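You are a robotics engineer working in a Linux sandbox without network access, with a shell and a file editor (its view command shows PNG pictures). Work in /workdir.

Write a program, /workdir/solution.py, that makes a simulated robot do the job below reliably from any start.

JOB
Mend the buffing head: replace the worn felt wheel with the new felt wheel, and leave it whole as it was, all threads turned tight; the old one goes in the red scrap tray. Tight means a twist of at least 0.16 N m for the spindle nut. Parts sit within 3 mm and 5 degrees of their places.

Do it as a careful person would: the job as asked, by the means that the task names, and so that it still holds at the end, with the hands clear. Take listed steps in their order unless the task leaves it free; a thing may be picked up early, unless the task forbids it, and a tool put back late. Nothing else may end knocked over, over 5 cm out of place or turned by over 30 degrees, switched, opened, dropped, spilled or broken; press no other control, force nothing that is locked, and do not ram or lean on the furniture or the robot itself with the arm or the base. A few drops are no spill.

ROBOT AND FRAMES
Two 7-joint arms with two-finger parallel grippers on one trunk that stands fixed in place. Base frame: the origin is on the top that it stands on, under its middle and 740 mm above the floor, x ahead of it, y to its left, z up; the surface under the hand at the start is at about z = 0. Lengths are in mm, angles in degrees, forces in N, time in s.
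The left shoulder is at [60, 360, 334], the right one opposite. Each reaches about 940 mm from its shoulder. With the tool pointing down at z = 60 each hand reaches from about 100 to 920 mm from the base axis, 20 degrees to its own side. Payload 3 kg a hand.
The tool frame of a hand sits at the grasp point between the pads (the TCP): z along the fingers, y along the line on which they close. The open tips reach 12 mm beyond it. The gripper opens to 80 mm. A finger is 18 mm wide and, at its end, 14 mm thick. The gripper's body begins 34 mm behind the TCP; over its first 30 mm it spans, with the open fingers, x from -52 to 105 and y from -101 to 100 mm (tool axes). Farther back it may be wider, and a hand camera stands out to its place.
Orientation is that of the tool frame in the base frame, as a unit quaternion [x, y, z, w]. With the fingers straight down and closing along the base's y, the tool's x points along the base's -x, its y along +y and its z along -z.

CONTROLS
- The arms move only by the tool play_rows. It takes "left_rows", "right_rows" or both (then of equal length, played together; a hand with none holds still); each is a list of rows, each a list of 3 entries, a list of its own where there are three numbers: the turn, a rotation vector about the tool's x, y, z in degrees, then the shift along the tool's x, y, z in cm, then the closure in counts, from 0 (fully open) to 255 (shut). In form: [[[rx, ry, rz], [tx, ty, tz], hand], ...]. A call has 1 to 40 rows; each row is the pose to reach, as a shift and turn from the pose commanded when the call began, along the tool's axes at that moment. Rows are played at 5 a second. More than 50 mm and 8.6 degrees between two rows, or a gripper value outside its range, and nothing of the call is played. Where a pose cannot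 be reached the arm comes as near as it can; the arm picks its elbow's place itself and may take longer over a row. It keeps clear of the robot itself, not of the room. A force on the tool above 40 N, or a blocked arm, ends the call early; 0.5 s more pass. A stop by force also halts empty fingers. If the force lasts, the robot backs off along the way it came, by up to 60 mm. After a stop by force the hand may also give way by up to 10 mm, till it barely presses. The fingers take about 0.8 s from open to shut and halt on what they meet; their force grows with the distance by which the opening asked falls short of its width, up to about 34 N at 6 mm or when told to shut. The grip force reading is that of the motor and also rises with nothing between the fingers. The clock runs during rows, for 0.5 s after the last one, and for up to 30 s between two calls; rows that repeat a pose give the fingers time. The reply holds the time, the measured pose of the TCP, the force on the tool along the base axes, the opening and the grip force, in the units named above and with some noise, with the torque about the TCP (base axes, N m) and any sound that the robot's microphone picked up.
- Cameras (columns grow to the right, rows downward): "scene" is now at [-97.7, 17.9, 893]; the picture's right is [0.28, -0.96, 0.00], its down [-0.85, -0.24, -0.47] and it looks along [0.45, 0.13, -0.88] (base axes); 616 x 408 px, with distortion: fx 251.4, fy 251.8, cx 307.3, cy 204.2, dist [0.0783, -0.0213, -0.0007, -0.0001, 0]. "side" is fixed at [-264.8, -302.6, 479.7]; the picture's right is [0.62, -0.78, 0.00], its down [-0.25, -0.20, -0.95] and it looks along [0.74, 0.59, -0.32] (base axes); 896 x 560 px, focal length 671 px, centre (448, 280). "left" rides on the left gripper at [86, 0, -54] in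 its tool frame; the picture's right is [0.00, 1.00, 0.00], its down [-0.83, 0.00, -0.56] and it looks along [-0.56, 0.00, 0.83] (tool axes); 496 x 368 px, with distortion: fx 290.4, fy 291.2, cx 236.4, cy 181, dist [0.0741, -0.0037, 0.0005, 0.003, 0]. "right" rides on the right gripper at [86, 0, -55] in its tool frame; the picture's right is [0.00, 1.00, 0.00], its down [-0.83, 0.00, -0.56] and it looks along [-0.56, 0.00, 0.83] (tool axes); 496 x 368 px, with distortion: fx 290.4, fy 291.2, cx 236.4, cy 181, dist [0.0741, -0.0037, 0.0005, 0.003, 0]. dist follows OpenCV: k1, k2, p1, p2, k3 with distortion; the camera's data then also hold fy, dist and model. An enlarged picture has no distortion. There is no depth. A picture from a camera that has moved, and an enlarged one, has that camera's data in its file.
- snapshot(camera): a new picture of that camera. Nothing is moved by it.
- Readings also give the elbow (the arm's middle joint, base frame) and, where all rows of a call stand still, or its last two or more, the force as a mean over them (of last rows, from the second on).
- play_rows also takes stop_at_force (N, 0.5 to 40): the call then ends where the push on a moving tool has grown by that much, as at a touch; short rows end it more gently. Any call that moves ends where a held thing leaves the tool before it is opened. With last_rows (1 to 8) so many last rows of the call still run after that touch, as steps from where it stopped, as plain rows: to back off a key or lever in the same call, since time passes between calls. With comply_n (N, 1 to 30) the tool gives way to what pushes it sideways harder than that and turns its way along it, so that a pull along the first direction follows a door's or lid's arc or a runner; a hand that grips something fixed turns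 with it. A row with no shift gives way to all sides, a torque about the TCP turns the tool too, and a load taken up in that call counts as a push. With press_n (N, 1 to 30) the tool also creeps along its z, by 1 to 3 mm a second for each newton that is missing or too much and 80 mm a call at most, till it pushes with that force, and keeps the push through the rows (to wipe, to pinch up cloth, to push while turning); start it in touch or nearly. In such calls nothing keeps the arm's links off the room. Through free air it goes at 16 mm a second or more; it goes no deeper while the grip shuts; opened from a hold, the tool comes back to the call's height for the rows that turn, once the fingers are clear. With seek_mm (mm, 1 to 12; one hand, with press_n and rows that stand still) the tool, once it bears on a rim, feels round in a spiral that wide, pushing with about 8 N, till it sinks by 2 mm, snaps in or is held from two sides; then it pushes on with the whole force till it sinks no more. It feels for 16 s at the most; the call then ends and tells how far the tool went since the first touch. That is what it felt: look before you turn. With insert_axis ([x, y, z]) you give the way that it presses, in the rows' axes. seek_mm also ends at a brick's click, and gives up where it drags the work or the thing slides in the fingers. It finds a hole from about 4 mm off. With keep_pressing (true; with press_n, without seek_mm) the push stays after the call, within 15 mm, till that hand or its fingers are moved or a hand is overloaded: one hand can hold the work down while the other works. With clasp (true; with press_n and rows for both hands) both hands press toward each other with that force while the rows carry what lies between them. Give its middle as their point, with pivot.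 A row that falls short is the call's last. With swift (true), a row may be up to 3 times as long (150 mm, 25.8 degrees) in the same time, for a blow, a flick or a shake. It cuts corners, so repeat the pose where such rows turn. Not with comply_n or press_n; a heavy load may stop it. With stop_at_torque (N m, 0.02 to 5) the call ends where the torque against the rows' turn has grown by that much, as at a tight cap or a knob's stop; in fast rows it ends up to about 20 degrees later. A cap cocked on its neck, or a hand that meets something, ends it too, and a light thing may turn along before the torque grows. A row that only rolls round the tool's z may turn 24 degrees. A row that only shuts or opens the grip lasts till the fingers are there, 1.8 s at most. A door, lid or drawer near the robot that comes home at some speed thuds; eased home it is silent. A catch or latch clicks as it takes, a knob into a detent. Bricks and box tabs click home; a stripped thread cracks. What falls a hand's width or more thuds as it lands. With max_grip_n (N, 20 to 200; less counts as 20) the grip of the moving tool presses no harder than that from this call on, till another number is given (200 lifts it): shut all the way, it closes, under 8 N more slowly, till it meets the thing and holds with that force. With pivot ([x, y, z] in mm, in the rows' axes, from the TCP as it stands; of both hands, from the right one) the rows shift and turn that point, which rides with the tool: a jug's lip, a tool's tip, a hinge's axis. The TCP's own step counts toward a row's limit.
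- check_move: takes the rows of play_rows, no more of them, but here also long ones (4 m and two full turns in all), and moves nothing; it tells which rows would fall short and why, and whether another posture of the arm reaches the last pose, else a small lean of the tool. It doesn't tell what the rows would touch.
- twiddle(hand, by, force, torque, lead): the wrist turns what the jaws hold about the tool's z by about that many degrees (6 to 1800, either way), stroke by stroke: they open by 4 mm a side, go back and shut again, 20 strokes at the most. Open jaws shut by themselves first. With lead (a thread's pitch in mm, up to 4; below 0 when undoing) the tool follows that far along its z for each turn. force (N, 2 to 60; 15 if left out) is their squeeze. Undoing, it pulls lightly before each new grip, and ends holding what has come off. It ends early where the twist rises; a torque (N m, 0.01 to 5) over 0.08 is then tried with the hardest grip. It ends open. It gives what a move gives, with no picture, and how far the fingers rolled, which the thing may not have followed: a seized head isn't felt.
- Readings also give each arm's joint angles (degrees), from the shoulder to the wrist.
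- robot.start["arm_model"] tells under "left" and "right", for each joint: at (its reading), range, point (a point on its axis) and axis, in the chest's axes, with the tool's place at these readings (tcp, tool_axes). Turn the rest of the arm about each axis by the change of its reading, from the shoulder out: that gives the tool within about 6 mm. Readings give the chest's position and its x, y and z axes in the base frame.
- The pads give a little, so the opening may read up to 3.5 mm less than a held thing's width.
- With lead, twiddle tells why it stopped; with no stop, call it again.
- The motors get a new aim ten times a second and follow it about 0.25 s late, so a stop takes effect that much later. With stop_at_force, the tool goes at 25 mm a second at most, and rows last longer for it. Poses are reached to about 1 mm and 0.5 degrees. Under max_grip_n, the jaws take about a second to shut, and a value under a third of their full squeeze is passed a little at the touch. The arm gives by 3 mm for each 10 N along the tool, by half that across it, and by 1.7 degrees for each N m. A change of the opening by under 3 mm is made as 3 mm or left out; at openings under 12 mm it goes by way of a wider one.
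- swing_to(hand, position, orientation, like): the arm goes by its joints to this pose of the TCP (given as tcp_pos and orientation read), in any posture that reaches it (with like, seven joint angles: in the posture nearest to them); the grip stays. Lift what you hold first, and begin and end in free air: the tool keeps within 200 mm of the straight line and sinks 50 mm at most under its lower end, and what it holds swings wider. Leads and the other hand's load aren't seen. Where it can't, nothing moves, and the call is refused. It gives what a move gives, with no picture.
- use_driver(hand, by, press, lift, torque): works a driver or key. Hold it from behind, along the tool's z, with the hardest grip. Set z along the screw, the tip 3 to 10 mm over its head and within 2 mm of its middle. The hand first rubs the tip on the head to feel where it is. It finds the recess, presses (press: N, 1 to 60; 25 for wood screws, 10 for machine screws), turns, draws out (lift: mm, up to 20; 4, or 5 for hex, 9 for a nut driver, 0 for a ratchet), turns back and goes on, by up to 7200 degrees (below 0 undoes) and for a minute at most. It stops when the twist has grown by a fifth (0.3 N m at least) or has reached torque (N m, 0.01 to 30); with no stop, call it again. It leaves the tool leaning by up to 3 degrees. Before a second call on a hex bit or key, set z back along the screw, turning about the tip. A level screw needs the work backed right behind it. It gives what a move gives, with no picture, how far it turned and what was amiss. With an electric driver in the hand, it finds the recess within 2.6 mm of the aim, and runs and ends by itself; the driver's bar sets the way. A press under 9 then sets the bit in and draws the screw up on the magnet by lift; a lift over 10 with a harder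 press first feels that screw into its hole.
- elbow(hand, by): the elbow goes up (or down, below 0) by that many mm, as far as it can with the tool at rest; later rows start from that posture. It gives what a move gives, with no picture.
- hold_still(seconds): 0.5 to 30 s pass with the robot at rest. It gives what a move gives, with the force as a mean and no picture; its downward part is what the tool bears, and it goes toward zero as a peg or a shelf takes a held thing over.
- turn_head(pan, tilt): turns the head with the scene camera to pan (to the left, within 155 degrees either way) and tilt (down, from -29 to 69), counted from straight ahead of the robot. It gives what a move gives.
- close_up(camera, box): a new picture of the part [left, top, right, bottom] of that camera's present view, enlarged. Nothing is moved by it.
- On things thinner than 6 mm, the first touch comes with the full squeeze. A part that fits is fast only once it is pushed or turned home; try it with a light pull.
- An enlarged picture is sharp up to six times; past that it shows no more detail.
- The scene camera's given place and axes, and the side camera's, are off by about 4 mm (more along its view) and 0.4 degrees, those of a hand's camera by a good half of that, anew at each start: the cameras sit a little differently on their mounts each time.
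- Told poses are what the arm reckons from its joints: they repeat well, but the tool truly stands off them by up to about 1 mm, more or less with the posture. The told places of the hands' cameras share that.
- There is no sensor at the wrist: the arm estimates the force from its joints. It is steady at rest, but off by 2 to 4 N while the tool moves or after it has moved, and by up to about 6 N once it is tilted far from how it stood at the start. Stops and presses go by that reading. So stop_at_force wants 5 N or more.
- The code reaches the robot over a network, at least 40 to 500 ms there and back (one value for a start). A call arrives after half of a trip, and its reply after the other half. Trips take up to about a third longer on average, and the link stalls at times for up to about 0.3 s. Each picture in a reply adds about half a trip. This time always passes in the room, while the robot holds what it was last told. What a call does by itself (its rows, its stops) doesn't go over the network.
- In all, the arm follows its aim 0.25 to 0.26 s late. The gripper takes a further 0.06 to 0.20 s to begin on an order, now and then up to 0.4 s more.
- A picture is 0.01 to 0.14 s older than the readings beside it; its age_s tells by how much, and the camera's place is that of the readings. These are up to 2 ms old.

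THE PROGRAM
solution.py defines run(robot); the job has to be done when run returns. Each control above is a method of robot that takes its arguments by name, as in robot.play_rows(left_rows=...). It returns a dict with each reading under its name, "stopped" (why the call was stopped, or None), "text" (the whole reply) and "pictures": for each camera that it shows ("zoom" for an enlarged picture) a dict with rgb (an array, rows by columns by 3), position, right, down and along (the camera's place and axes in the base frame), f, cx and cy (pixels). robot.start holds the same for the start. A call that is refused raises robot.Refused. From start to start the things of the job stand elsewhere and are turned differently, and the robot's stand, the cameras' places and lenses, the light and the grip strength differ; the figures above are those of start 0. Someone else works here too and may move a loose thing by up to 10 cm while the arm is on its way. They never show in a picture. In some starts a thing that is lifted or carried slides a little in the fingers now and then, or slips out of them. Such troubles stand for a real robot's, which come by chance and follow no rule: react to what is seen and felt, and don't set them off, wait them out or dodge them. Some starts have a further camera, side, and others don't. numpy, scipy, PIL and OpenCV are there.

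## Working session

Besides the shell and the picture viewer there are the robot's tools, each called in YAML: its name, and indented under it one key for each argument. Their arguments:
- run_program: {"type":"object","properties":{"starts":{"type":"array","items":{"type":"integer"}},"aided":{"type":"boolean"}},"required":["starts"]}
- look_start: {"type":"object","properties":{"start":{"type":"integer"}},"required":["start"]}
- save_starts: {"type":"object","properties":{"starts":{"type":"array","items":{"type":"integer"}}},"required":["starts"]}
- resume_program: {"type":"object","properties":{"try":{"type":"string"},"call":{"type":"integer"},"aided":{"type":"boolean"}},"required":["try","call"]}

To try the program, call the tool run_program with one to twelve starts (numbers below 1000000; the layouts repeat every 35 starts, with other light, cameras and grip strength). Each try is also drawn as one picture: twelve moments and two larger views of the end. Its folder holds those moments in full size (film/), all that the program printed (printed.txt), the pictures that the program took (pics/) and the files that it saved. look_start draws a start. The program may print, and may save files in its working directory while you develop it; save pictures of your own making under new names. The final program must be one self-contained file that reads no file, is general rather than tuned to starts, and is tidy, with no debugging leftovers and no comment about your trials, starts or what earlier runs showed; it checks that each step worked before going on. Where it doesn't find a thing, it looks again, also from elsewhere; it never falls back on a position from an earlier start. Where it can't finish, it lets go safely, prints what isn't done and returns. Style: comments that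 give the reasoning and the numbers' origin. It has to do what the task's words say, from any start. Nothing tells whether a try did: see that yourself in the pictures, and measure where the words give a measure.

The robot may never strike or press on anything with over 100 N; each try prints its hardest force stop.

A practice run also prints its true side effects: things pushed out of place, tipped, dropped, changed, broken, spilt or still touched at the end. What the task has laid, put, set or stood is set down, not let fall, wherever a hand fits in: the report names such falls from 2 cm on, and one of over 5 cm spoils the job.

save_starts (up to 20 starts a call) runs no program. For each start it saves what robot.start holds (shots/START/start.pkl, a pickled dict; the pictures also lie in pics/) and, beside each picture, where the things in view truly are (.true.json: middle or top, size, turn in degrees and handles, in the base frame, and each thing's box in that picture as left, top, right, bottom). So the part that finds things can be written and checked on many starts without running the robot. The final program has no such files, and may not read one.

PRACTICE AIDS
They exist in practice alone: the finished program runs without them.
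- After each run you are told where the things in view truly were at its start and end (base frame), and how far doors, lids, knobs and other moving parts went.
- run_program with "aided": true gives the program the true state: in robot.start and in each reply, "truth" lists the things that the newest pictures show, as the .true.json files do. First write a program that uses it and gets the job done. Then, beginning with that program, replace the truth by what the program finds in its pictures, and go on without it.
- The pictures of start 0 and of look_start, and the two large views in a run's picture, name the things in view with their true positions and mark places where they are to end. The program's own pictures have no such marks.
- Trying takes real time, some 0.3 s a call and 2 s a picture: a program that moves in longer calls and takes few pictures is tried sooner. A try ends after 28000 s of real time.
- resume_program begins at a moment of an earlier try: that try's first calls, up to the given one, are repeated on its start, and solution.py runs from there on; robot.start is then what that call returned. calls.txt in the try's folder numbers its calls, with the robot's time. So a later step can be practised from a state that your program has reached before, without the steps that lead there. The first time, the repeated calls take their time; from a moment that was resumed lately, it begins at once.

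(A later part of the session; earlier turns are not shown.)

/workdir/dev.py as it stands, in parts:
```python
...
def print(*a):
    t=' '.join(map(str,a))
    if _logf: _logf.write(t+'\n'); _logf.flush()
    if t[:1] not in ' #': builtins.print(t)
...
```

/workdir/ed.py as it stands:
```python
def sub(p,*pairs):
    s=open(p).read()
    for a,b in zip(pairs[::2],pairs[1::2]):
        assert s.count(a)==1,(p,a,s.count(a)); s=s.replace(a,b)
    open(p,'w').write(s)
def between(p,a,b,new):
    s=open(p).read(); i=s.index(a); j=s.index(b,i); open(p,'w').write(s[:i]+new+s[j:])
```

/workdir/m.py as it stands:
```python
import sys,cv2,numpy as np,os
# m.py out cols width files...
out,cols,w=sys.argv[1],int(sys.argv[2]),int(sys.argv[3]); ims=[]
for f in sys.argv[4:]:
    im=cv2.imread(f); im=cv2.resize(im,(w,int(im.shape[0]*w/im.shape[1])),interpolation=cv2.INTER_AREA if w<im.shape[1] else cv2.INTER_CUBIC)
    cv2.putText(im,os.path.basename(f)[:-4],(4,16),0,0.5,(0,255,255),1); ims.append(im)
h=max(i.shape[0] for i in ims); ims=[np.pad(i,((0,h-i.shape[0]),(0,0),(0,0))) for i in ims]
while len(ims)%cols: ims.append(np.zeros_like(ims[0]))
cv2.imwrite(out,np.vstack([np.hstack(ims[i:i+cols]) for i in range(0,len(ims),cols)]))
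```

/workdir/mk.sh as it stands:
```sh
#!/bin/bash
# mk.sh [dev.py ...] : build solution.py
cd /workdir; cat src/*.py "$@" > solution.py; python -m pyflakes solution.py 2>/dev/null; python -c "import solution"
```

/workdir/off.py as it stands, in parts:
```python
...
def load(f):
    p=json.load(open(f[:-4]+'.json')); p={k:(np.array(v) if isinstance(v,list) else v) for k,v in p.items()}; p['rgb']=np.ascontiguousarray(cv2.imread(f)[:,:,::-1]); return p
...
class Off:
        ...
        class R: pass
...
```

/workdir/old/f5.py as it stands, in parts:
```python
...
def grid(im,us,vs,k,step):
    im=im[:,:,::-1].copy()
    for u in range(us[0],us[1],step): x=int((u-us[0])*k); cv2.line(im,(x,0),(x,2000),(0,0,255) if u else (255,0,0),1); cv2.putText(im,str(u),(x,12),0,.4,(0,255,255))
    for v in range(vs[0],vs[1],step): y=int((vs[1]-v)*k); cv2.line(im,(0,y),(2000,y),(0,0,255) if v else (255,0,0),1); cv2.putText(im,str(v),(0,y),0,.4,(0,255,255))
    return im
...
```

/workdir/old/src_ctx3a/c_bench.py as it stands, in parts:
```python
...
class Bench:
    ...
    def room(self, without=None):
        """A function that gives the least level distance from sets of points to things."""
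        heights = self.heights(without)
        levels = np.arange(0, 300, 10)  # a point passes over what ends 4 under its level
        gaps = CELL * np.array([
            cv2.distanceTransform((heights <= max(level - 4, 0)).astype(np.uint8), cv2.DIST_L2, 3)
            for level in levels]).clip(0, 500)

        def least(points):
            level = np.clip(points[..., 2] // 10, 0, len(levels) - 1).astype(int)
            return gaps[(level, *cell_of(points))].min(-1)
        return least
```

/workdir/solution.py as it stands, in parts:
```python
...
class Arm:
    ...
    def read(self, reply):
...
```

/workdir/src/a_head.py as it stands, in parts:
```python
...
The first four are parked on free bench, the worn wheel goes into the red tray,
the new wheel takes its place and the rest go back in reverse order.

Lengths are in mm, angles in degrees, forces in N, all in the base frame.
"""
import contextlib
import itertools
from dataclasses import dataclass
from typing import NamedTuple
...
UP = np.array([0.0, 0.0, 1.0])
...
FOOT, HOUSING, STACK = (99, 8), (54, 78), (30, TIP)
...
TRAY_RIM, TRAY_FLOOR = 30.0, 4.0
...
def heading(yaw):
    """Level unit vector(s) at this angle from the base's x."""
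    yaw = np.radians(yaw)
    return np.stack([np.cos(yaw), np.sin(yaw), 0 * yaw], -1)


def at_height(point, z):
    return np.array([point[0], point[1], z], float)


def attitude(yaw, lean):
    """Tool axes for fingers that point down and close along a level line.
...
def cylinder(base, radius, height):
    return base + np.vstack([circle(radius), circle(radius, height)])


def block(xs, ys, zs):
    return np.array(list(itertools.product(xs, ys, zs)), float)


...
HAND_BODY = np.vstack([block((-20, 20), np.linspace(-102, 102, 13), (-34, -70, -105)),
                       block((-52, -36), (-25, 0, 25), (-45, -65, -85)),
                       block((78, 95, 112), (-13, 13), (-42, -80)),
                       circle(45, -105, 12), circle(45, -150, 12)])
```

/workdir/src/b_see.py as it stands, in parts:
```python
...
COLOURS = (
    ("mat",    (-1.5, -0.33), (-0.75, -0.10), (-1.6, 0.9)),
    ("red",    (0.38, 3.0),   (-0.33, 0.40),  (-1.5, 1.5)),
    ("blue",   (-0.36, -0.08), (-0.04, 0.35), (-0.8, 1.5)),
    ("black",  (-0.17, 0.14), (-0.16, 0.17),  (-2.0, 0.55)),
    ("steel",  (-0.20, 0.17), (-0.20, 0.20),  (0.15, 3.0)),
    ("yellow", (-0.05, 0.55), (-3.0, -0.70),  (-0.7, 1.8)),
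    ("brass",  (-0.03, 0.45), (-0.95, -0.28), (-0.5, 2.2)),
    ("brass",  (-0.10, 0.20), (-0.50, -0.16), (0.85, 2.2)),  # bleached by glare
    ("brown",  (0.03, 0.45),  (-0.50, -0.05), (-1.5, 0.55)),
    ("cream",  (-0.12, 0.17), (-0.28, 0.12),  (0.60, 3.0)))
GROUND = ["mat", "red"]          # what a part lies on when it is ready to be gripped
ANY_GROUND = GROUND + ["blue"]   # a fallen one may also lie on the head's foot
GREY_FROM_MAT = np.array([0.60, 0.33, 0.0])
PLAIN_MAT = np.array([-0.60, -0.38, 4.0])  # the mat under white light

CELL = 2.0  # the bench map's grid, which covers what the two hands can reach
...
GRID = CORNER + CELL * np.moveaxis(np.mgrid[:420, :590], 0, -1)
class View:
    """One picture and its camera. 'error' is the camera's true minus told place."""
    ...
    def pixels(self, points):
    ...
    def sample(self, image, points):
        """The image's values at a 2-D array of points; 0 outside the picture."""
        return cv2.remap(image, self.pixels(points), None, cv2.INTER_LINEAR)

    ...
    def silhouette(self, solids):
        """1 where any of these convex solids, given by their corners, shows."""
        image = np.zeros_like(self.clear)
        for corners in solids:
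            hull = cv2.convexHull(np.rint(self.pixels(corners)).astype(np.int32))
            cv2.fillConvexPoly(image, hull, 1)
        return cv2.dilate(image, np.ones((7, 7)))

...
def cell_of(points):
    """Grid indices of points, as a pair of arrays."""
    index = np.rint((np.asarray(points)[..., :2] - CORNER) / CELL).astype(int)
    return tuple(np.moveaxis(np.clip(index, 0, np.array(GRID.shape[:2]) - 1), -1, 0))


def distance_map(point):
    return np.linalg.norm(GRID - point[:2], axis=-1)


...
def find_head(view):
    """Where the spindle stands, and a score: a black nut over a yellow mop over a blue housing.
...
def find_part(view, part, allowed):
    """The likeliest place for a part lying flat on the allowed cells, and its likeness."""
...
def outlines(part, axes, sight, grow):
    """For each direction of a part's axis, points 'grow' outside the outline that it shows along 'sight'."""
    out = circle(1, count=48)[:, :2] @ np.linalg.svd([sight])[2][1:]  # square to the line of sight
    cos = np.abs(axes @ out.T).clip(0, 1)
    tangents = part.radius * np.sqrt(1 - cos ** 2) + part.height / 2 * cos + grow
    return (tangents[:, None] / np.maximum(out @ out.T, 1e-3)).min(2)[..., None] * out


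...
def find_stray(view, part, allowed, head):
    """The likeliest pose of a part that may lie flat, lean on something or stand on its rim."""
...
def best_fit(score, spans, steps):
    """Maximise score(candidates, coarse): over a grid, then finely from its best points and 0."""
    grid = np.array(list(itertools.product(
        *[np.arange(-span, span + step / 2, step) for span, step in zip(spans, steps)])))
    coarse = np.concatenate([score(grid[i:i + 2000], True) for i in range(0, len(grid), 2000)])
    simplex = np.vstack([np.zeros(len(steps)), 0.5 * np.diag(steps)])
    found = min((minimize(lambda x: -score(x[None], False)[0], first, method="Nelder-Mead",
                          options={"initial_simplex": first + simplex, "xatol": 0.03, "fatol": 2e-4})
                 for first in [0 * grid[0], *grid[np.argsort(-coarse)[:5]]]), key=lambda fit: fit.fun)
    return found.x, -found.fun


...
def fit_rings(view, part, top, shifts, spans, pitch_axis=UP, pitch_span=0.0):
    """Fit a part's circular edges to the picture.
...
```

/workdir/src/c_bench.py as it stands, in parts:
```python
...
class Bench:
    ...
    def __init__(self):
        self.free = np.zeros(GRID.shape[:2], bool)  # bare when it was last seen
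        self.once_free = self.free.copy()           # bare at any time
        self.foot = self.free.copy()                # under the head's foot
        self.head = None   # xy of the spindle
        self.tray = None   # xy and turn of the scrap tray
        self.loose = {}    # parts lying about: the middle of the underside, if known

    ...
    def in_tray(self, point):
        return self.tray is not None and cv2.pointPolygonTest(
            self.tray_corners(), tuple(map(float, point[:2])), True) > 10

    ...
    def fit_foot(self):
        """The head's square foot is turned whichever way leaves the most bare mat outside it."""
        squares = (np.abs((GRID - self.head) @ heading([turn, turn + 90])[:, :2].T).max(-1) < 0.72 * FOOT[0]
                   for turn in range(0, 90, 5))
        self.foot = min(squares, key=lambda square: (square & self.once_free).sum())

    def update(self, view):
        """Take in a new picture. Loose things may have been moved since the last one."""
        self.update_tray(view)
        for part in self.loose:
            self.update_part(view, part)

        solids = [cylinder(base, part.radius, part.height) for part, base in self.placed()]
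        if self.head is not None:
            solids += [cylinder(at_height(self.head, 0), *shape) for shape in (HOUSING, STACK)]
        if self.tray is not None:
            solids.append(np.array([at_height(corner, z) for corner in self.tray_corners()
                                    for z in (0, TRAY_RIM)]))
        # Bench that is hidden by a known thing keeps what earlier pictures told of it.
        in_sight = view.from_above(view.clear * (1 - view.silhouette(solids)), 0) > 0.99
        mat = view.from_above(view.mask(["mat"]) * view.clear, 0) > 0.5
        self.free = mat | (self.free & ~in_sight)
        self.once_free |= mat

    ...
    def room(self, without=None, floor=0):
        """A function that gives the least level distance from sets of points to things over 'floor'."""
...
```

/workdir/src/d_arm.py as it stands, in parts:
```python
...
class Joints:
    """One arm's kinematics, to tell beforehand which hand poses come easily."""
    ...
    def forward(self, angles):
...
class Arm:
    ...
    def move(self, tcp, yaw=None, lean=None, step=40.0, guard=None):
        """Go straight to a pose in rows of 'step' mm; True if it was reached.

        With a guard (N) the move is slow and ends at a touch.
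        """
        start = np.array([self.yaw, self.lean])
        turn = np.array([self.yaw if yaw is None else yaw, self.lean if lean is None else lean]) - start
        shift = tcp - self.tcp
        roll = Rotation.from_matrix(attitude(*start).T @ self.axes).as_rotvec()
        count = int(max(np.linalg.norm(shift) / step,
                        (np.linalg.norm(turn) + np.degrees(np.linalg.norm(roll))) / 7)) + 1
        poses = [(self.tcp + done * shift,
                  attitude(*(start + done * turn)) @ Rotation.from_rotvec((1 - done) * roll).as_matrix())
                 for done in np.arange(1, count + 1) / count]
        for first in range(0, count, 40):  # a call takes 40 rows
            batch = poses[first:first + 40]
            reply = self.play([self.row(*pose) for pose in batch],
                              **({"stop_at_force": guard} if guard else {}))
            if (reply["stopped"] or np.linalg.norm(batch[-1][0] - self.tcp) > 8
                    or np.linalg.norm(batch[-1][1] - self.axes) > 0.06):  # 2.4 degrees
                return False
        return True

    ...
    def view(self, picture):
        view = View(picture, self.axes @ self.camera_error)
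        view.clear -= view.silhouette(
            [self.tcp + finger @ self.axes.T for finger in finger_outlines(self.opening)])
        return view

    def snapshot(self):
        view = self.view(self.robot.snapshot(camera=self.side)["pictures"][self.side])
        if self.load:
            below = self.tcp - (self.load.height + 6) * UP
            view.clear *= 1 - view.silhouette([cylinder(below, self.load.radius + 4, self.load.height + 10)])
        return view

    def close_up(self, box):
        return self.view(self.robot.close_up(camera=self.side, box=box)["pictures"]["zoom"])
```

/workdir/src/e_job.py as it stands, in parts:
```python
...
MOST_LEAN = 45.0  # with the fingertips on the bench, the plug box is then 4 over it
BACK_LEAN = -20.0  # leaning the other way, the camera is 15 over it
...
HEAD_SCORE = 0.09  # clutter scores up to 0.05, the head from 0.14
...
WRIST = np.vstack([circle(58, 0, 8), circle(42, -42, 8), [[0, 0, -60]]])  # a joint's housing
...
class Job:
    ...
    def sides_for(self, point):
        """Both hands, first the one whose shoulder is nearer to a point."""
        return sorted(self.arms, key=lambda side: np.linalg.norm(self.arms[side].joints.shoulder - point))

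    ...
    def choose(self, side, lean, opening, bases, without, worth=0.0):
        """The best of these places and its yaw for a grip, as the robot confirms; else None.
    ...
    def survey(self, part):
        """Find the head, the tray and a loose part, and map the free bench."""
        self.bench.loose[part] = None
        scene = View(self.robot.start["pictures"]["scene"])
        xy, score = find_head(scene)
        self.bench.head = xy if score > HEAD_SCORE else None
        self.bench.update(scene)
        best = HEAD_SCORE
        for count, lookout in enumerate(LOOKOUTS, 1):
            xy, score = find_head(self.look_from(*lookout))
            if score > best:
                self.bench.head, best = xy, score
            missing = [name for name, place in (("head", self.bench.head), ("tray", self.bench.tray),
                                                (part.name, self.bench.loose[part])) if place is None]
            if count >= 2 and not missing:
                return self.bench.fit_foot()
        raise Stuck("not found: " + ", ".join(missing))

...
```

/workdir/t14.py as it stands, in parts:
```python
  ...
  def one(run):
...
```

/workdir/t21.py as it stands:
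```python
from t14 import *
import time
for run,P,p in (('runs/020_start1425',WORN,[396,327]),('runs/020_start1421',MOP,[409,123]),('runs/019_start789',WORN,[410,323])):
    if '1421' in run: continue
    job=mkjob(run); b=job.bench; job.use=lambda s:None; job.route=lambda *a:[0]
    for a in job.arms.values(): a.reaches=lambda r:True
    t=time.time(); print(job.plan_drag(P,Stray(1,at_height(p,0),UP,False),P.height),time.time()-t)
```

```bash
cd /workdir && sed -n '105,124p;168,204p' runs/019_start716/log.txt | grep 'move' | cut -c1-190; ls runs/019_start716/film; python m.py v/a.png 2 680 runs/019_start716/film/*438* runs/019_start716/film/*356* 2>/dev/null
```

```text
   #85   r move [389.9, -490.0, 400.0] -> err [0.9, -0.5, 1.3] yaw -0.0 lean 0.5 F [1.1, -0.1, -2.1] w 79.9  [-10, -37, -10, 143, -6, 75, -16]
   #88   l move [418.6, 75.8, 215.0] -> err [1.3, -1.1, -0.8] yaw -127.8 lean 39.9 F [1.0, -0.9, 1.9] w 0.0  [10, 2, 41, 137, -47, 62, -46]
   #89   l move [418.6, 75.8, 93.0] -> err [0.3, 1.2, 0.2] yaw -127.9 lean 40.0 F [2.1, -0.2, 2.8] w 0.0  
   #90   l move [418.6, 75.8, 53.0] -> err [-0.1, 0.1, 0.1] yaw -128.0 lean 39.9 F [0.6, -1.1, 1.6] w 0.0  
   #91   l move [418.6, 75.8, 25.0] -> err [-0.2, -0.5, 13.6] yaw -128.0 lean 39.9 F [0.8, -1.9, 2.2] w 0.0 SHORT 
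   #92   l move [418.4, 75.3, 36.6] -> err [0.0, 0.0, 1.9] yaw -127.9 lean 40.0 F [0.0, -0.1, 8.0] w 0.0  [15, 32, 34, 132, -73, 61, -22]
   #93   l move [438.4, 40.7, 38.5] -> err [-0.1, 1.5, 0.3] yaw -127.9 lean 40.0 F [-1.3, 2.2, 8.6] w 0.0  
   #94   l move [438.3, 42.2, 215.0] -> err [-0.6, -0.6, -1.7] yaw -128.0 lean 39.8 F [2.6, -1.5, -0.3] w 0.0  
   #97   l move [390.1, 490.0, 400.0] -> err [-0.5, -1.5, 1.0] yaw -0.2 lean -0.2 F [0.8, -0.7, 1.5] w 79.4  [-26, -38, 4, 144, 3, 74, -24]
   #98   r move [479.2, 44.2, 330.0] -> err [-0.6, 0.4, -2.8] yaw -0.0 lean 35.0 F [0.6, -0.4, -0.6] w 79.9  [17, 26, 24, 85, 12, 98, 41]
   #128   r move [500.0, -6.2, 330.0] -> err [0.0, 0.5, -2.2] yaw 0.1 lean 35.2 F [0.6, -1.4, -1.9] w 79.4  [14, 24, 22, 88, 11, 99, 36]
   #131   r move [389.9, -490.0, 400.0] -> err [-1.3, 0.0, -2.1] yaw -0.2 lean -0.2 F [0.5, 0.7, 0.3] w 79.4  [-10, -38, -10, 144, -6, 74, -16]
   #134   l move [491.5, -6.5, 215.0] -> err [-0.3, -1.2, 1.1] yaw -130.4 lean 20.0 F [1.2, -0.3, 1.0] w 0.0  [35, 13, 10, 120, -28, 52, -66]
   #135   l move [491.5, -6.5, 92.4] -> err [-0.4, -0.1, 0.4] yaw -130.3 lean 19.9 F [0.5, -1.3, 1.4] w 0.0  
   #136   l move [491.5, -6.5, 52.4] -> err [0.3, -0.3, 0.6] yaw -130.3 lean 20.0 F [-0.4, -1.0, 3.3] w 0.0  
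   #137   l move [491.5, -6.5, 24.4] -> err [-0.2, -0.3, 14.2] yaw -130.3 lean 20.0 F [0.7, -0.7, 1.3] w 0.0 SHORT 
   #138   l move [491.3, -6.8, 36.6] -> err [0.1, -0.1, 2.0] yaw -130.3 lean 20.0 F [-0.4, 0.8, 5.1] w 0.0  [40, 34, 4, 118, -40, 36, -53]
   #139   l move [526.0, -26.9, 38.6] -> err [-0.4, 0.6, 0.0] yaw -130.2 lean 19.7 F [0.4, 0.8, 7.6] w 0.0  
   #140   l move [525.6, -26.3, 215.0] -> err [0.0, 0.0, -2.1] yaw -130.3 lean 19.7 F [1.5, -0.2, -0.6] w 0.0  
   #143   l move [390.1, 490.0, 400.0] -> err [1.4, -0.4, -1.9] yaw -0.2 lean -0.0 F [0.4, -1.4, 0.0] w 79.7  [-4, -38, -15, 143, -9, 74, -13]
   #144   r move [500.0, -25.8, 330.0] -> err [-0.5, 0.6, -1.6] yaw 0.0 lean 35.2 F [-0.2, 0.3, -0.1] w 79.4  [13, 22, 21, 90, 12, 99, 34]
   #147   r move [389.9, -490.0, 400.0] -> err [-0.4, -1.3, -2.8] yaw -0.1 lean -0.1 F [-0.5, -1.7, -1.9] w 79.4  [-10, -38, -10, 144, -6, 74, -16]
   #150   l move [525.7, -25.9, 215.0] -> err [2.2, 1.3, -0.7] yaw -54.4 lean 20.1 F [0.0, 0.4, 0.2] w 0.0  [29, 29, 14, 94, -11, 78, -7]
   #151   l move [525.7, -25.9, 92.4] -> err [-0.9, -0.8, -0.8] yaw -54.4 lean 20.3 F [0.2, -0.4, 1.2] w 0.0  
   #152   l move [525.7, -25.9, 52.4] -> err [-0.1, -0.2, -0.1] yaw -54.4 lean 20.4 F [0.1, 0.9, 2.6] w 0.0  
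   #153   l move [525.7, -25.9, 24.4] -> err [0.6, -1.3, 16.0] yaw -54.4 lean 20.3 F [0.8, 0.8, 4.4] w 0.0 SHORT 
   #154   l move [526.3, -27.2, 38.4] -> err [0.0, 0.1, 1.9] yaw -54.4 lean 20.0 F [0.1, -1.0, 7.1] w 0.0  [31, 45, 12, 95, -15, 61, -4]
   #155   l move [560.9, -47.1, 40.3] -> err [-0.4, 0.5, -2.4] yaw -54.4 lean 20.2 F [0.1, -0.8, 0.8] w 0.0  
   #156   l move [560.5, -46.6, 215.0] -> err [0.2, 1.4, 0.2] yaw -54.5 lean 20.2 F [0.4, 0.7, 0.4] w 0.0  
00_0s.png
01_21s.png
02_194s.png
03_251s.png
04_298s.png
05_356s.png
06_438s.png
07_516s.png
08_608s.png
09_710s.png
10_921s.png
11_1053s.png
```

```bash
cd /workdir && cat > t23.py <<'EOF'
from off import *
st=pickle.load(open('shots/16/start.pkl','rb'))
tj=json.load(open(glob.glob('shots/16/*scene*.true.json')[0] if glob.glob('shots/16/*scene*.true.json') else glob.glob('shots/16/pics/*scene*.true.json')[0]))
for x in (tj if isinstance(tj,list) else tj.get('things',[])):
    if 'leaflet' in x['name']: print(x)
J=Joints(st,'left')
c=np.array([581,252.]); R=Rotation.from_euler('z',-101,degrees=True).as_matrix()
u,w=np.meshgrid(np.linspace(-195,195,80),np.linspace(-1,1,81)); L=np.stack([u,w*98,266*(1-abs(w))],-1).reshape(-1,3)@R.T+at_height(c,0)
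for a in ([10,2,41,137,-47,62,-46],[15,32,34,132,-73,61,-22],[40,34,4,118,-40,36,-53],[31,45,12,95,-15,61,-4]):
    tcp,tool,pts,ax=J.forward(np.array([a],float)); print(a,tcp[0].round(),pts[0,3:].round().tolist())
    fa=np.linspace(pts[0,3],pts[0,5],9); print('   forearm dist',[int(np.linalg.norm(L-p,axis=1).min()) for p in fa],'j7',int(np.linalg.norm(L-pts[0,6],axis=1).min()),'hand',int(min(np.linalg.norm(L-p,axis=1).min() for p in tcp[0]+HAND_BODY@tool[0].T)))
EOF
python t23.py
```

```text
{'name': 'buffing head leaflet', 'centre': [581.0, 252.0, 133.0], 'size': [420.0, 193.0, 265.0], 'yaw': -101.0, 'tilt': 0, 'foot_top_z': [0.0, 265.0], 'box': [346, 2, 515, 182]}
[10, 2, 41, 137, -47, 62, -46] [422.  73. 217.] [[123.0, 294.0, 648.0], [318.0, 45.0, 415.0], [318.0, 45.0, 415.0], [382.0, 23.0, 294.0]]
   forearm dist [595, 554, 512, 471, 429, 388, 347, 307, 270] j7 166 hand 68
[15, 32, 34, 132, -73, 61, -22] [417.  73.  39.] [[266.0, 257.0, 566.0], [348.0, 38.0, 250.0], [348.0, 38.0, 250.0], [376.0, 22.0, 116.0]]
   forearm dist [431, 393, 356, 320, 286, 255, 227, 201, 181] j7 117 hand 39
[40, 34, 4, 118, -40, 36, -53] [487. -14.  37.] [[244.0, 198.0, 550.0], [420.0, 16.0, 250.0], [420.0, 16.0, 250.0], [465.0, -40.0, 131.0]]
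   forearm dist [428, 384, 340, 297, 254, 213, 177, 146, 120] j7 114 hand 28
[31, 45, 12, 95, -15, 61, -4] [523. -32.  41.] [[292.0, 201.0, 500.0], [511.0, -25.0, 265.0], [511.0, -25.0, 265.0], [543.0, -60.0, 135.0]]
   forearm dist [360, 317, 273, 229, 186, 144, 109, 88, 91] j7 120 hand 17
```

View /workdir/runs/019_start716/film/06_438s.png

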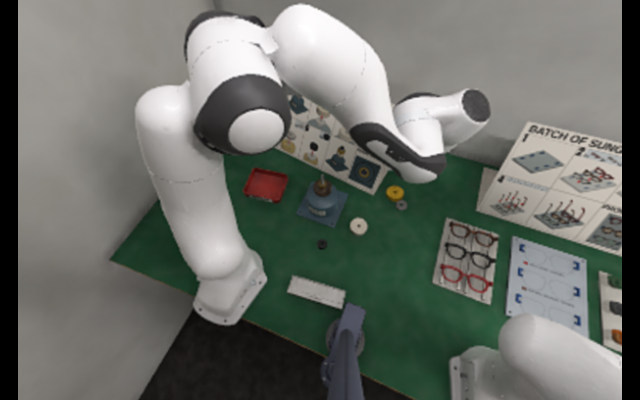

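```bash
cd /workdir && ./mk.sh && awk 'length>100{print FILENAME":"FNR": "length": "$0}' src/*.py; python -m pyflakes solution.py; python - <<'EOF'
import ast,re
s=open('/workdir/solution.py').read(); t=ast.parse(s)
names=set()
for n in ast.walk(t):
    if isinstance(n,(ast.FunctionDef,ast.ClassDef)): names.add(n.name)
    if isinstance(n,ast.Name) and isinstance(n.ctx,ast.Store): names.add(n.id)
    if isinstance(n,ast.Attribute) and isinstance(n.ctx,ast.Store): names.add(n.attr)
print([n for n in names if len(re.findall(r'\b'+n+r'\b',s))<2])
EOF
```

```text
src/b_see.py:72: 109:         masks = [cv2.inRange(self.tone, *np.array(ranges).T) for name, *ranges in COLOURS if name in colours]
src/b_see.py:167: 109:     """For each direction of a part's axis, points 'grow' outside the outline that it shows along 'sight'."""
src/b_see.py:205: 102:         inside, outside = (np.vstack(middles[:, :, None] + outlines(part, axes, sight, grow)[:, None])
src/b_see.py:208: 102:         edge = np.abs(view.sample(view.tone, inside) - view.sample(view.tone, outside)).sum(-1) > 0.15
src/b_see.py:242: 101:                           options={"initial_simplex": first + simplex, "xatol": 0.03, "fatol": 2e-4})
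src/b_see.py:243: 102:                  for first in [0 * grid[0], *grid[np.argsort(-coarse)[:5]]]), key=lambda fit: fit.fun)
src/c_bench.py:29: 112:         return at_height(xy, 0) + Rotation.from_euler("z", turn, degrees=True).apply(block(along, across, (z,)))
src/c_bench.py:36: 107:         return at_height(point, TRAY_FLOOR if self.in_tray(point) else FOOT[1] * self.foot[cell_of(point)])
src/c_bench.py:40: 108:         squares = (np.abs((GRID - self.head) @ heading([turn, turn + 90])[:, :2].T).max(-1) < 0.72 * FOOT[0]
src/c_bench.py:75: 107:         xy, match = find_part(view, part, 1 if self.head is None else distance_map(self.head) > HOUSING[0])
src/c_bench.py:90: 107:         return find_stray(view, part, allowed * ground * (distance_map(self.head) > HOUSING[0]), self.head)
src/c_bench.py:117: 104:         """A function that gives the least level distance from sets of points to things over 'floor'."""
src/c_bench.py:121: 102:             cv2.distanceTransform((heights <= max(level - 4, floor)).astype(np.uint8), cv2.DIST_L2, 3)
src/d_arm.py:115: 104:         turn = np.array([self.yaw if yaw is None else yaw, self.lean if lean is None else lean]) - start
src/d_arm.py:121: 105:                   attitude(*(start + done * turn)) @ Rotation.from_rotvec((1 - done) * roll).as_matrix())
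src/d_arm.py:180: 109:             view.clear *= 1 - view.silhouette([cylinder(below, self.load.radius + 4, self.load.height + 10)])
src/e_job.py:58: 106:         return sorted(self.arms, key=lambda side: np.linalg.norm(self.arms[side].joints.shoulder - point))
src/e_job.py:104: 101:             gap = np.minimum(gap[roomy], room((wrists[:, :, None] + WRIST).reshape(len(low), -1, 3)))
src/e_job.py:112: 107:         return yaws, merit.reshape(yaws.shape) - 0.03 * np.abs(rolls) + np.minimum(apart - 260, 0)[:, None]
src/e_job.py:149: 101:         xy = np.clip(point[:2] + [39, 0], [280, -250], [500, 560])  # the camera is 39 behind the TCP
src/e_job.py:168: 101:             missing = [name for name, place in (("head", self.bench.head), ("tray", self.bench.tray),
src/e_job.py:169: 102:                                                 (part.name, self.bench.loose[part])) if place is None]
src/e_job.py:177: 103:         corners = view.pixels(point + block((-65, 65), (-65, 65), (0,))).clip(0, view.rgb.shape[1::-1])
src/e_job.py:190: 101:             for point in (bench.loose.setdefault(part), guess.middle if guess.match > 0.4 else None):
src/e_job.py:227: 105:         top, pitch, _ = fit_rings(arm.close_up(arm.jaws_box), part, top, [heading(arm.yaw), UP, closing],
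src/e_job.py:277: 103:             plan = self.choose(side, lean, part.opening, base[None], part, np.where(askew, -np.inf, 0))
src/e_job.py:296: 103:         worth = (np.minimum(space, 50) + 0.3 * np.linalg.norm(path[..., :2] - self.bench.head, axis=-1)
src/e_job.py:301: 109:         for way, lean, side in itertools.product(ways[:6], (20, 40, BACK_LEAN, 55, 0), self.sides_for(base)):
src/e_job.py:397: 103:         """Set the held wheel into the tray. False if this hand can't reach in, or the tray is gone."""
src/e_job.py:425: 117:             plan = self.choose(side, part.lean, lowest.opening, at_height(self.bench.head, lowest.seat)[None], STACK)
src/e_job.py:580: 102:             for above in (9, 3):  # the joints have 0.7 of play, which stays put once they run one way
[]
python3.13: No module named pyflakes
```

```bash
cd /workdir && cp -r src old/src_ctx3b && python - <<'EOF'
from ed import *
sub('src/a_head.py','''the new wheel takes its place and the rest go back in reverse order.
''','''the new wheel takes its place and the rest go back in reverse order.

The hand cameras do all the measuring: colour finds a thing, and a fit of its circular
edges places it. A height map of the bench tells from which side a hand can come.
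Every step starts by looking for its part and ends with a check, so a step that goes
wrong (a slip, a thing moved by someone) is simply begun again.
''')
sub('src/b_see.py',
'''        masks = [cv2.inRange(self.tone, *np.array(ranges).T) for name, *ranges in COLOURS if name in colours]
        return np.any(masks, 0).astype(np.float32)
''','''        return np.any([cv2.inRange(self.tone, *np.array(ranges).T)
                       for name, *ranges in COLOURS if name in colours], 0).astype(np.float32)
''',
'''    """For each direction of a part's axis, points 'grow' outside the outline that it shows along 'sight'."""''',
'''    """For each direction of a part's axis, its outline as seen along 'sight', grown by 'grow'."""''',
'''        inside, outside = (np.vstack(middles[:, :, None] + outlines(part, axes, sight, grow)[:, None])
                           for grow in (-blur, blur))
        within, without = view.sample(marks, inside), view.sample(marks, outside)
        edge = np.abs(view.sample(view.tone, inside) - view.sample(view.tone, outside)).sum(-1) > 0.15
''','''        inside, outside = (
            np.vstack(middles[:, :, None] + outlines(part, axes, sight, grow)[:, None])
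            for grow in (-blur, blur))
        within, without = view.sample(marks, inside), view.sample(marks, outside)
        step = view.sample(view.tone, inside) - view.sample(view.tone, outside)
        edge = np.abs(step).sum(-1) > 0.15
''',
'''    found = min((minimize(lambda x: -score(x[None], False)[0], first, method="Nelder-Mead",
                          options={"initial_simplex": first + simplex, "xatol": 0.03, "fatol": 2e-4})
                 for first in [0 * grid[0], *grid[np.argsort(-coarse)[:5]]]), key=lambda fit: fit.fun)
''','''    fits = [minimize(lambda x: -score(x[None], False)[0], first, method="Nelder-Mead",
                     options={"initial_simplex": first + simplex, "xatol": 0.03, "fatol": 2e-4})
            for first in [0 * grid[0], *grid[np.argsort(-coarse)[:5]]]]
    found = min(fits, key=lambda fit: fit.fun)
''',
'''    ("mat",    (-1.5, -0.33), (-0.75, -0.10), (-1.6, 0.9)),
    ("red",    (0.38, 3.0),   (-0.33, 0.40),  (-1.5, 1.5)),
    ("blue",   (-0.36, -0.08), (-0.04, 0.35), (-0.8, 1.5)),
    ("black",  (-0.17, 0.14), (-0.16, 0.17),  (-2.0, 0.55)),
    ("steel",  (-0.20, 0.17), (-0.20, 0.20),  (0.15, 3.0)),
    ("yellow", (-0.05, 0.55), (-3.0, -0.70),  (-0.7, 1.8)),
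    ("brass",  (-0.03, 0.45), (-0.95, -0.28), (-0.5, 2.2)),
    ("brass",  (-0.10, 0.20), (-0.50, -0.16), (0.85, 2.2)),  # bleached by glare
    ("brown",  (0.03, 0.45),  (-0.50, -0.05), (-1.5, 0.55)),
    ("cream",  (-0.12, 0.17), (-0.28, 0.12),  (0.60, 3.0)))
''','''    ("mat",    (-1.50, -0.33), (-0.75, -0.10), (-1.60, 0.90)),
    ("red",    (+0.38, +3.00), (-0.33, +0.40), (-1.50, 1.50)),
    ("blue",   (-0.36, -0.08), (-0.04, +0.35), (-0.80, 1.50)),
    ("black",  (-0.17, +0.14), (-0.16, +0.17), (-2.00, 0.55)),
    ("steel",  (-0.20, +0.17), (-0.20, +0.20), (+0.15, 3.00)),
    ("yellow", (-0.05, +0.55), (-3.00, -0.70), (-0.70, 1.80)),
    ("brass",  (-0.03, +0.45), (-0.95, -0.28), (-0.50, 2.20)),
    ("brass",  (-0.10, +0.20), (-0.50, -0.16), (+0.85, 2.20)),  # bleached by glare
    ("brown",  (+0.03, +0.45), (-0.50, -0.05), (-1.50, 0.55)),
    ("cream",  (-0.12, +0.17), (-0.28, +0.12), (+0.60, 3.00)))
''',
'''GREY_FROM_MAT = np.array([0.60, 0.33, 0.0])
PLAIN_MAT = np.array([-0.60, -0.38, 4.0])  # the mat under white light
''','''GREY_FROM_MAT = np.array([0.60, 0.33, 0.0])  # a grey thing's tone less the mat's
PLAIN_MAT = np.array([-0.60, -0.38, 4.0])    # the mat under white light
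''')
sub('src/c_bench.py',
'''        return at_height(xy, 0) + Rotation.from_euler("z", turn, degrees=True).apply(block(along, across, (z,)))
''','''        axes = np.array([heading(turn), heading(turn + 90), UP])
        return at_height(xy, 0) + block(along, across, (z,)) @ axes
''',
'''        return at_height(point, TRAY_FLOOR if self.in_tray(point) else FOOT[1] * self.foot[cell_of(point)])
''','''        """The point on the tray's floor, the head's foot or the mat that lies under this one."""
        if self.in_tray(point):
            return at_height(point, TRAY_FLOOR)
        return at_height(point, FOOT[1] if self.foot[cell_of(point)] else 0)
''',
'''        squares = (np.abs((GRID - self.head) @ heading([turn, turn + 90])[:, :2].T).max(-1) < 0.72 * FOOT[0]
                   for turn in range(0, 90, 5))
''','''        sides = [heading([turn, turn + 90])[:, :2] for turn in range(0, 90, 5)]
        squares = (np.abs((GRID - self.head) @ each.T).max(-1) < FOOT[0] / 2 ** 0.5 + 1
                   for each in sides)
''',
'''        xy, match = find_part(view, part, 1 if self.head is None else distance_map(self.head) > HOUSING[0])
''','''        xy, match = find_part(view, part, self.beside_head())
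''',
'''        return find_stray(view, part, allowed * ground * (distance_map(self.head) > HOUSING[0]), self.head)
''','''        return find_stray(view, part, allowed * ground * self.beside_head(), self.head)
''',
'''    def update(self, view):''','''    def beside_head(self):
        """The cells where a part that shows is loose, and not on the spindle."""
        return self.head is None or distance_map(self.head) > HOUSING[0]

    def update(self, view):''',
'''        """A function that gives the least level distance from sets of points to things over 'floor'."""
        heights = self.heights(without)
        levels = np.arange(0, 300, 10)  # a point passes over what ends 4 under its level
        gaps = CELL * np.array([
            cv2.distanceTransform((heights <= max(level - 4, floor)).astype(np.uint8), cv2.DIST_L2, 3)
            for level in levels]).clip(0, 500)
''','''        """A function that gives the least level distance from sets of points to things.

        A point passes over what ends 4 under its level, or isn't higher than 'floor'.
        """
        heights, levels = self.heights(without), np.arange(0, 300, 10)
        clear = [(heights <= max(level - 4, floor)).astype(np.uint8) for level in levels]
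        gaps = CELL * np.clip([cv2.distanceTransform(each, cv2.DIST_L2, 3) for each in clear], 0, 500)
''')
sub('src/c_bench.py','''        gaps = CELL * np.clip([cv2.distanceTransform(each, cv2.DIST_L2, 3) for each in clear], 0, 500)
''','''        gaps = np.array([cv2.distanceTransform(each, cv2.DIST_L2, 3) for each in clear])
        gaps = CELL * gaps.clip(0, 500)
''','''        self.free = np.zeros(GRID.shape[:2], bool)  # bare when it was last seen
''','''        self.free = np.zeros(GRID.shape[:2], bool)  # cells that were bare when last seen
''','# bare at any time','# that were bare at any time','# under the head\'s foot','# that lie under the head\'s foot')
sub('src/d_arm.py',
'''        turn = np.array([self.yaw if yaw is None else yaw, self.lean if lean is None else lean]) - start
        shift = tcp - self.tcp
''','''        turn = np.array([0 if yaw is None else yaw - self.yaw,
                         0 if lean is None else lean - self.lean])
        shift = tcp - self.tcp
''',
'''        poses = [(self.tcp + done * shift,
                  attitude(*(start + done * turn)) @ Rotation.from_rotvec((1 - done) * roll).as_matrix())
                 for done in np.arange(1, count + 1) / count]
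''','''        poses = [(self.tcp + done * shift, attitude(*(start + done * turn))
                  @ Rotation.from_rotvec((1 - done) * roll).as_matrix())
                 for done in np.arange(1, count + 1) / count]
''',
'''        count = int(max(np.linalg.norm(shift) / step,
''','''        count = int(max(np.linalg.norm(shift) / step,  # and a row may turn by 8.6 at most
''',
'''        if self.load:
            below = self.tcp - (self.load.height + 6) * UP
            view.clear *= 1 - view.silhouette([cylinder(below, self.load.radius + 4, self.load.height + 10)])
''','''        if self.load:
            radius, height = self.load.radius, self.load.height
            held = cylinder(self.tcp - (height + 6) * UP, radius + 4, height + 10)
            view.clear *= 1 - view.silhouette([held])
''')
sub('src/e_job.py',
'''        return sorted(self.arms, key=lambda side: np.linalg.norm(self.arms[side].joints.shoulder - point))
''','''        return ("left", "right") if point[1] > 0 else ("right", "left")
''',
'''            gap = np.minimum(gap[roomy], room((wrists[:, :, None] + WRIST).reshape(len(low), -1, 3)))
''','''            gap = np.minimum(gap[roomy], room(wrists[:, :, None] + WRIST).min(1))
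''',
'''        return yaws, merit.reshape(yaws.shape) - 0.03 * np.abs(rolls) + np.minimum(apart - 260, 0)[:, None]
''','''        crowding = np.maximum(260 - apart, 0)[:, None]
        return yaws, merit.reshape(yaws.shape) - crowding - 0.03 * np.abs(rolls)
''',
'''        xy = np.clip(point[:2] + [39, 0], [280, -250], [500, 560])  # the camera is 39 behind the TCP
''','''        xy = np.clip(point[:2] + [39, 0], [280, -250], [500, 560])  # the TCP is 39 past the camera
''',
'''            missing = [name for name, place in (("head", self.bench.head), ("tray", self.bench.tray),
                                                (part.name, self.bench.loose[part])) if place is None]
''','''            places = {"head": bench.head, "tray": bench.tray, part.name: bench.loose[part]}
            missing = [name for name, place in places.items() if place is None]
''',
'''        self.bench.loose[part] = None
        scene = View(self.robot.start["pictures"]["scene"])
        xy, score = find_head(scene)
        self.bench.head = xy if score > HEAD_SCORE else None
        self.bench.update(scene)
''','''        bench, scene = self.bench, View(self.robot.start["pictures"]["scene"])
        xy, score = find_head(scene)
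        bench.head = xy if score > HEAD_SCORE else None
        bench.loose[part] = None
        bench.update(scene)
''','self.bench.head, best = xy, score','bench.head, best = xy, score','return self.bench.fit_foot()','return bench.fit_foot()',
'''        corners = view.pixels(point + block((-65, 65), (-65, 65), (0,))).clip(0, view.rgb.shape[1::-1])
        box = np.array([corners.min(0), corners.max(0)], int)
''','''        corners = view.pixels(point + block((-65, 65), (-65, 65), (0,)))
        box = np.array([corners.min(0), corners.max(0)], int).clip(0, view.rgb.shape[1::-1])
''',
'''            for point in (bench.loose.setdefault(part), guess.middle if guess.match > 0.4 else None):
                if point is not None and unchecked[cell_of(point)]:
''','''            likely = bench.loose.setdefault(part), guess.middle if guess.match > 0.4 else None
            for point in likely:
                if point is not None and unchecked[cell_of(point)]:
''',
'''        top, pitch, _ = fit_rings(arm.close_up(arm.jaws_box), part, top, [heading(arm.yaw), UP, closing],
                                  [7, 8, 0], closing, 18)
''','''        top, pitch, _ = fit_rings(arm.close_up(arm.jaws_box), part, top,
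                                  [heading(arm.yaw), UP, closing], [7, 8, 0], closing, 18)
''',
'''            plan = self.choose(side, lean, part.opening, base[None], part, np.where(askew, -np.inf, 0))
''','''            plan = self.choose(side, lean, part.opening, base[None], part,
                               np.where(askew, -np.inf, 0))
''',
'''        worth = (np.minimum(space, 50) + 0.3 * np.linalg.norm(path[..., :2] - self.bench.head, axis=-1)
                 - 0.3 * path[..., 0])[2:].sum(0)
        ways = [ways[i] for i in np.argsort(-worth) if passable[i]]
''','''        from_head = np.linalg.norm(path[..., :2] - self.bench.head, axis=-1)
        worth = (np.minimum(space, 50) + 0.3 * (from_head - path[..., 0]))[2:].sum(0)
        ways = [ways[i] for i in np.argsort(-worth) if passable[i]][:6]
''',
'''        for way, lean, side in itertools.product(ways[:6], (20, 40, BACK_LEAN, 55, 0), self.sides_for(base)):
''','''        leans = 20, 40, BACK_LEAN, 55, 0  # on top of a part, the hand can lean past MOST_LEAN
        for way, lean, side in itertools.product(ways, leans, self.sides_for(base)):
''',
'''"""Set the held wheel into the tray. False if this hand can't reach in, or the tray is gone."""''',
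'''"""Set the held wheel into the tray. False if this hand can't reach in, or it is gone."""''',
'''            plan = self.choose(side, part.lean, lowest.opening, at_height(self.bench.head, lowest.seat)[None], STACK)
''','''            base = at_height(self.bench.head, lowest.seat)
            plan = self.choose(side, part.lean, lowest.opening, base[None], STACK)
''',
'''            for above in (9, 3):  # the joints have 0.7 of play, which stays put once they run one way
''','''            for above in (9, 3):  # the joints' 0.7 of play stays put once they run one way
''')
EOF
./mk.sh 2>&1 | grep -v pyflakes; awk 'length>100{print FILENAME":"FNR": "length": "$0}' src/*.py; python t21.py; wc -l solution.py
```

```text
None 6.318554878234863
None 3.6012256145477295
1429 solution.py
```

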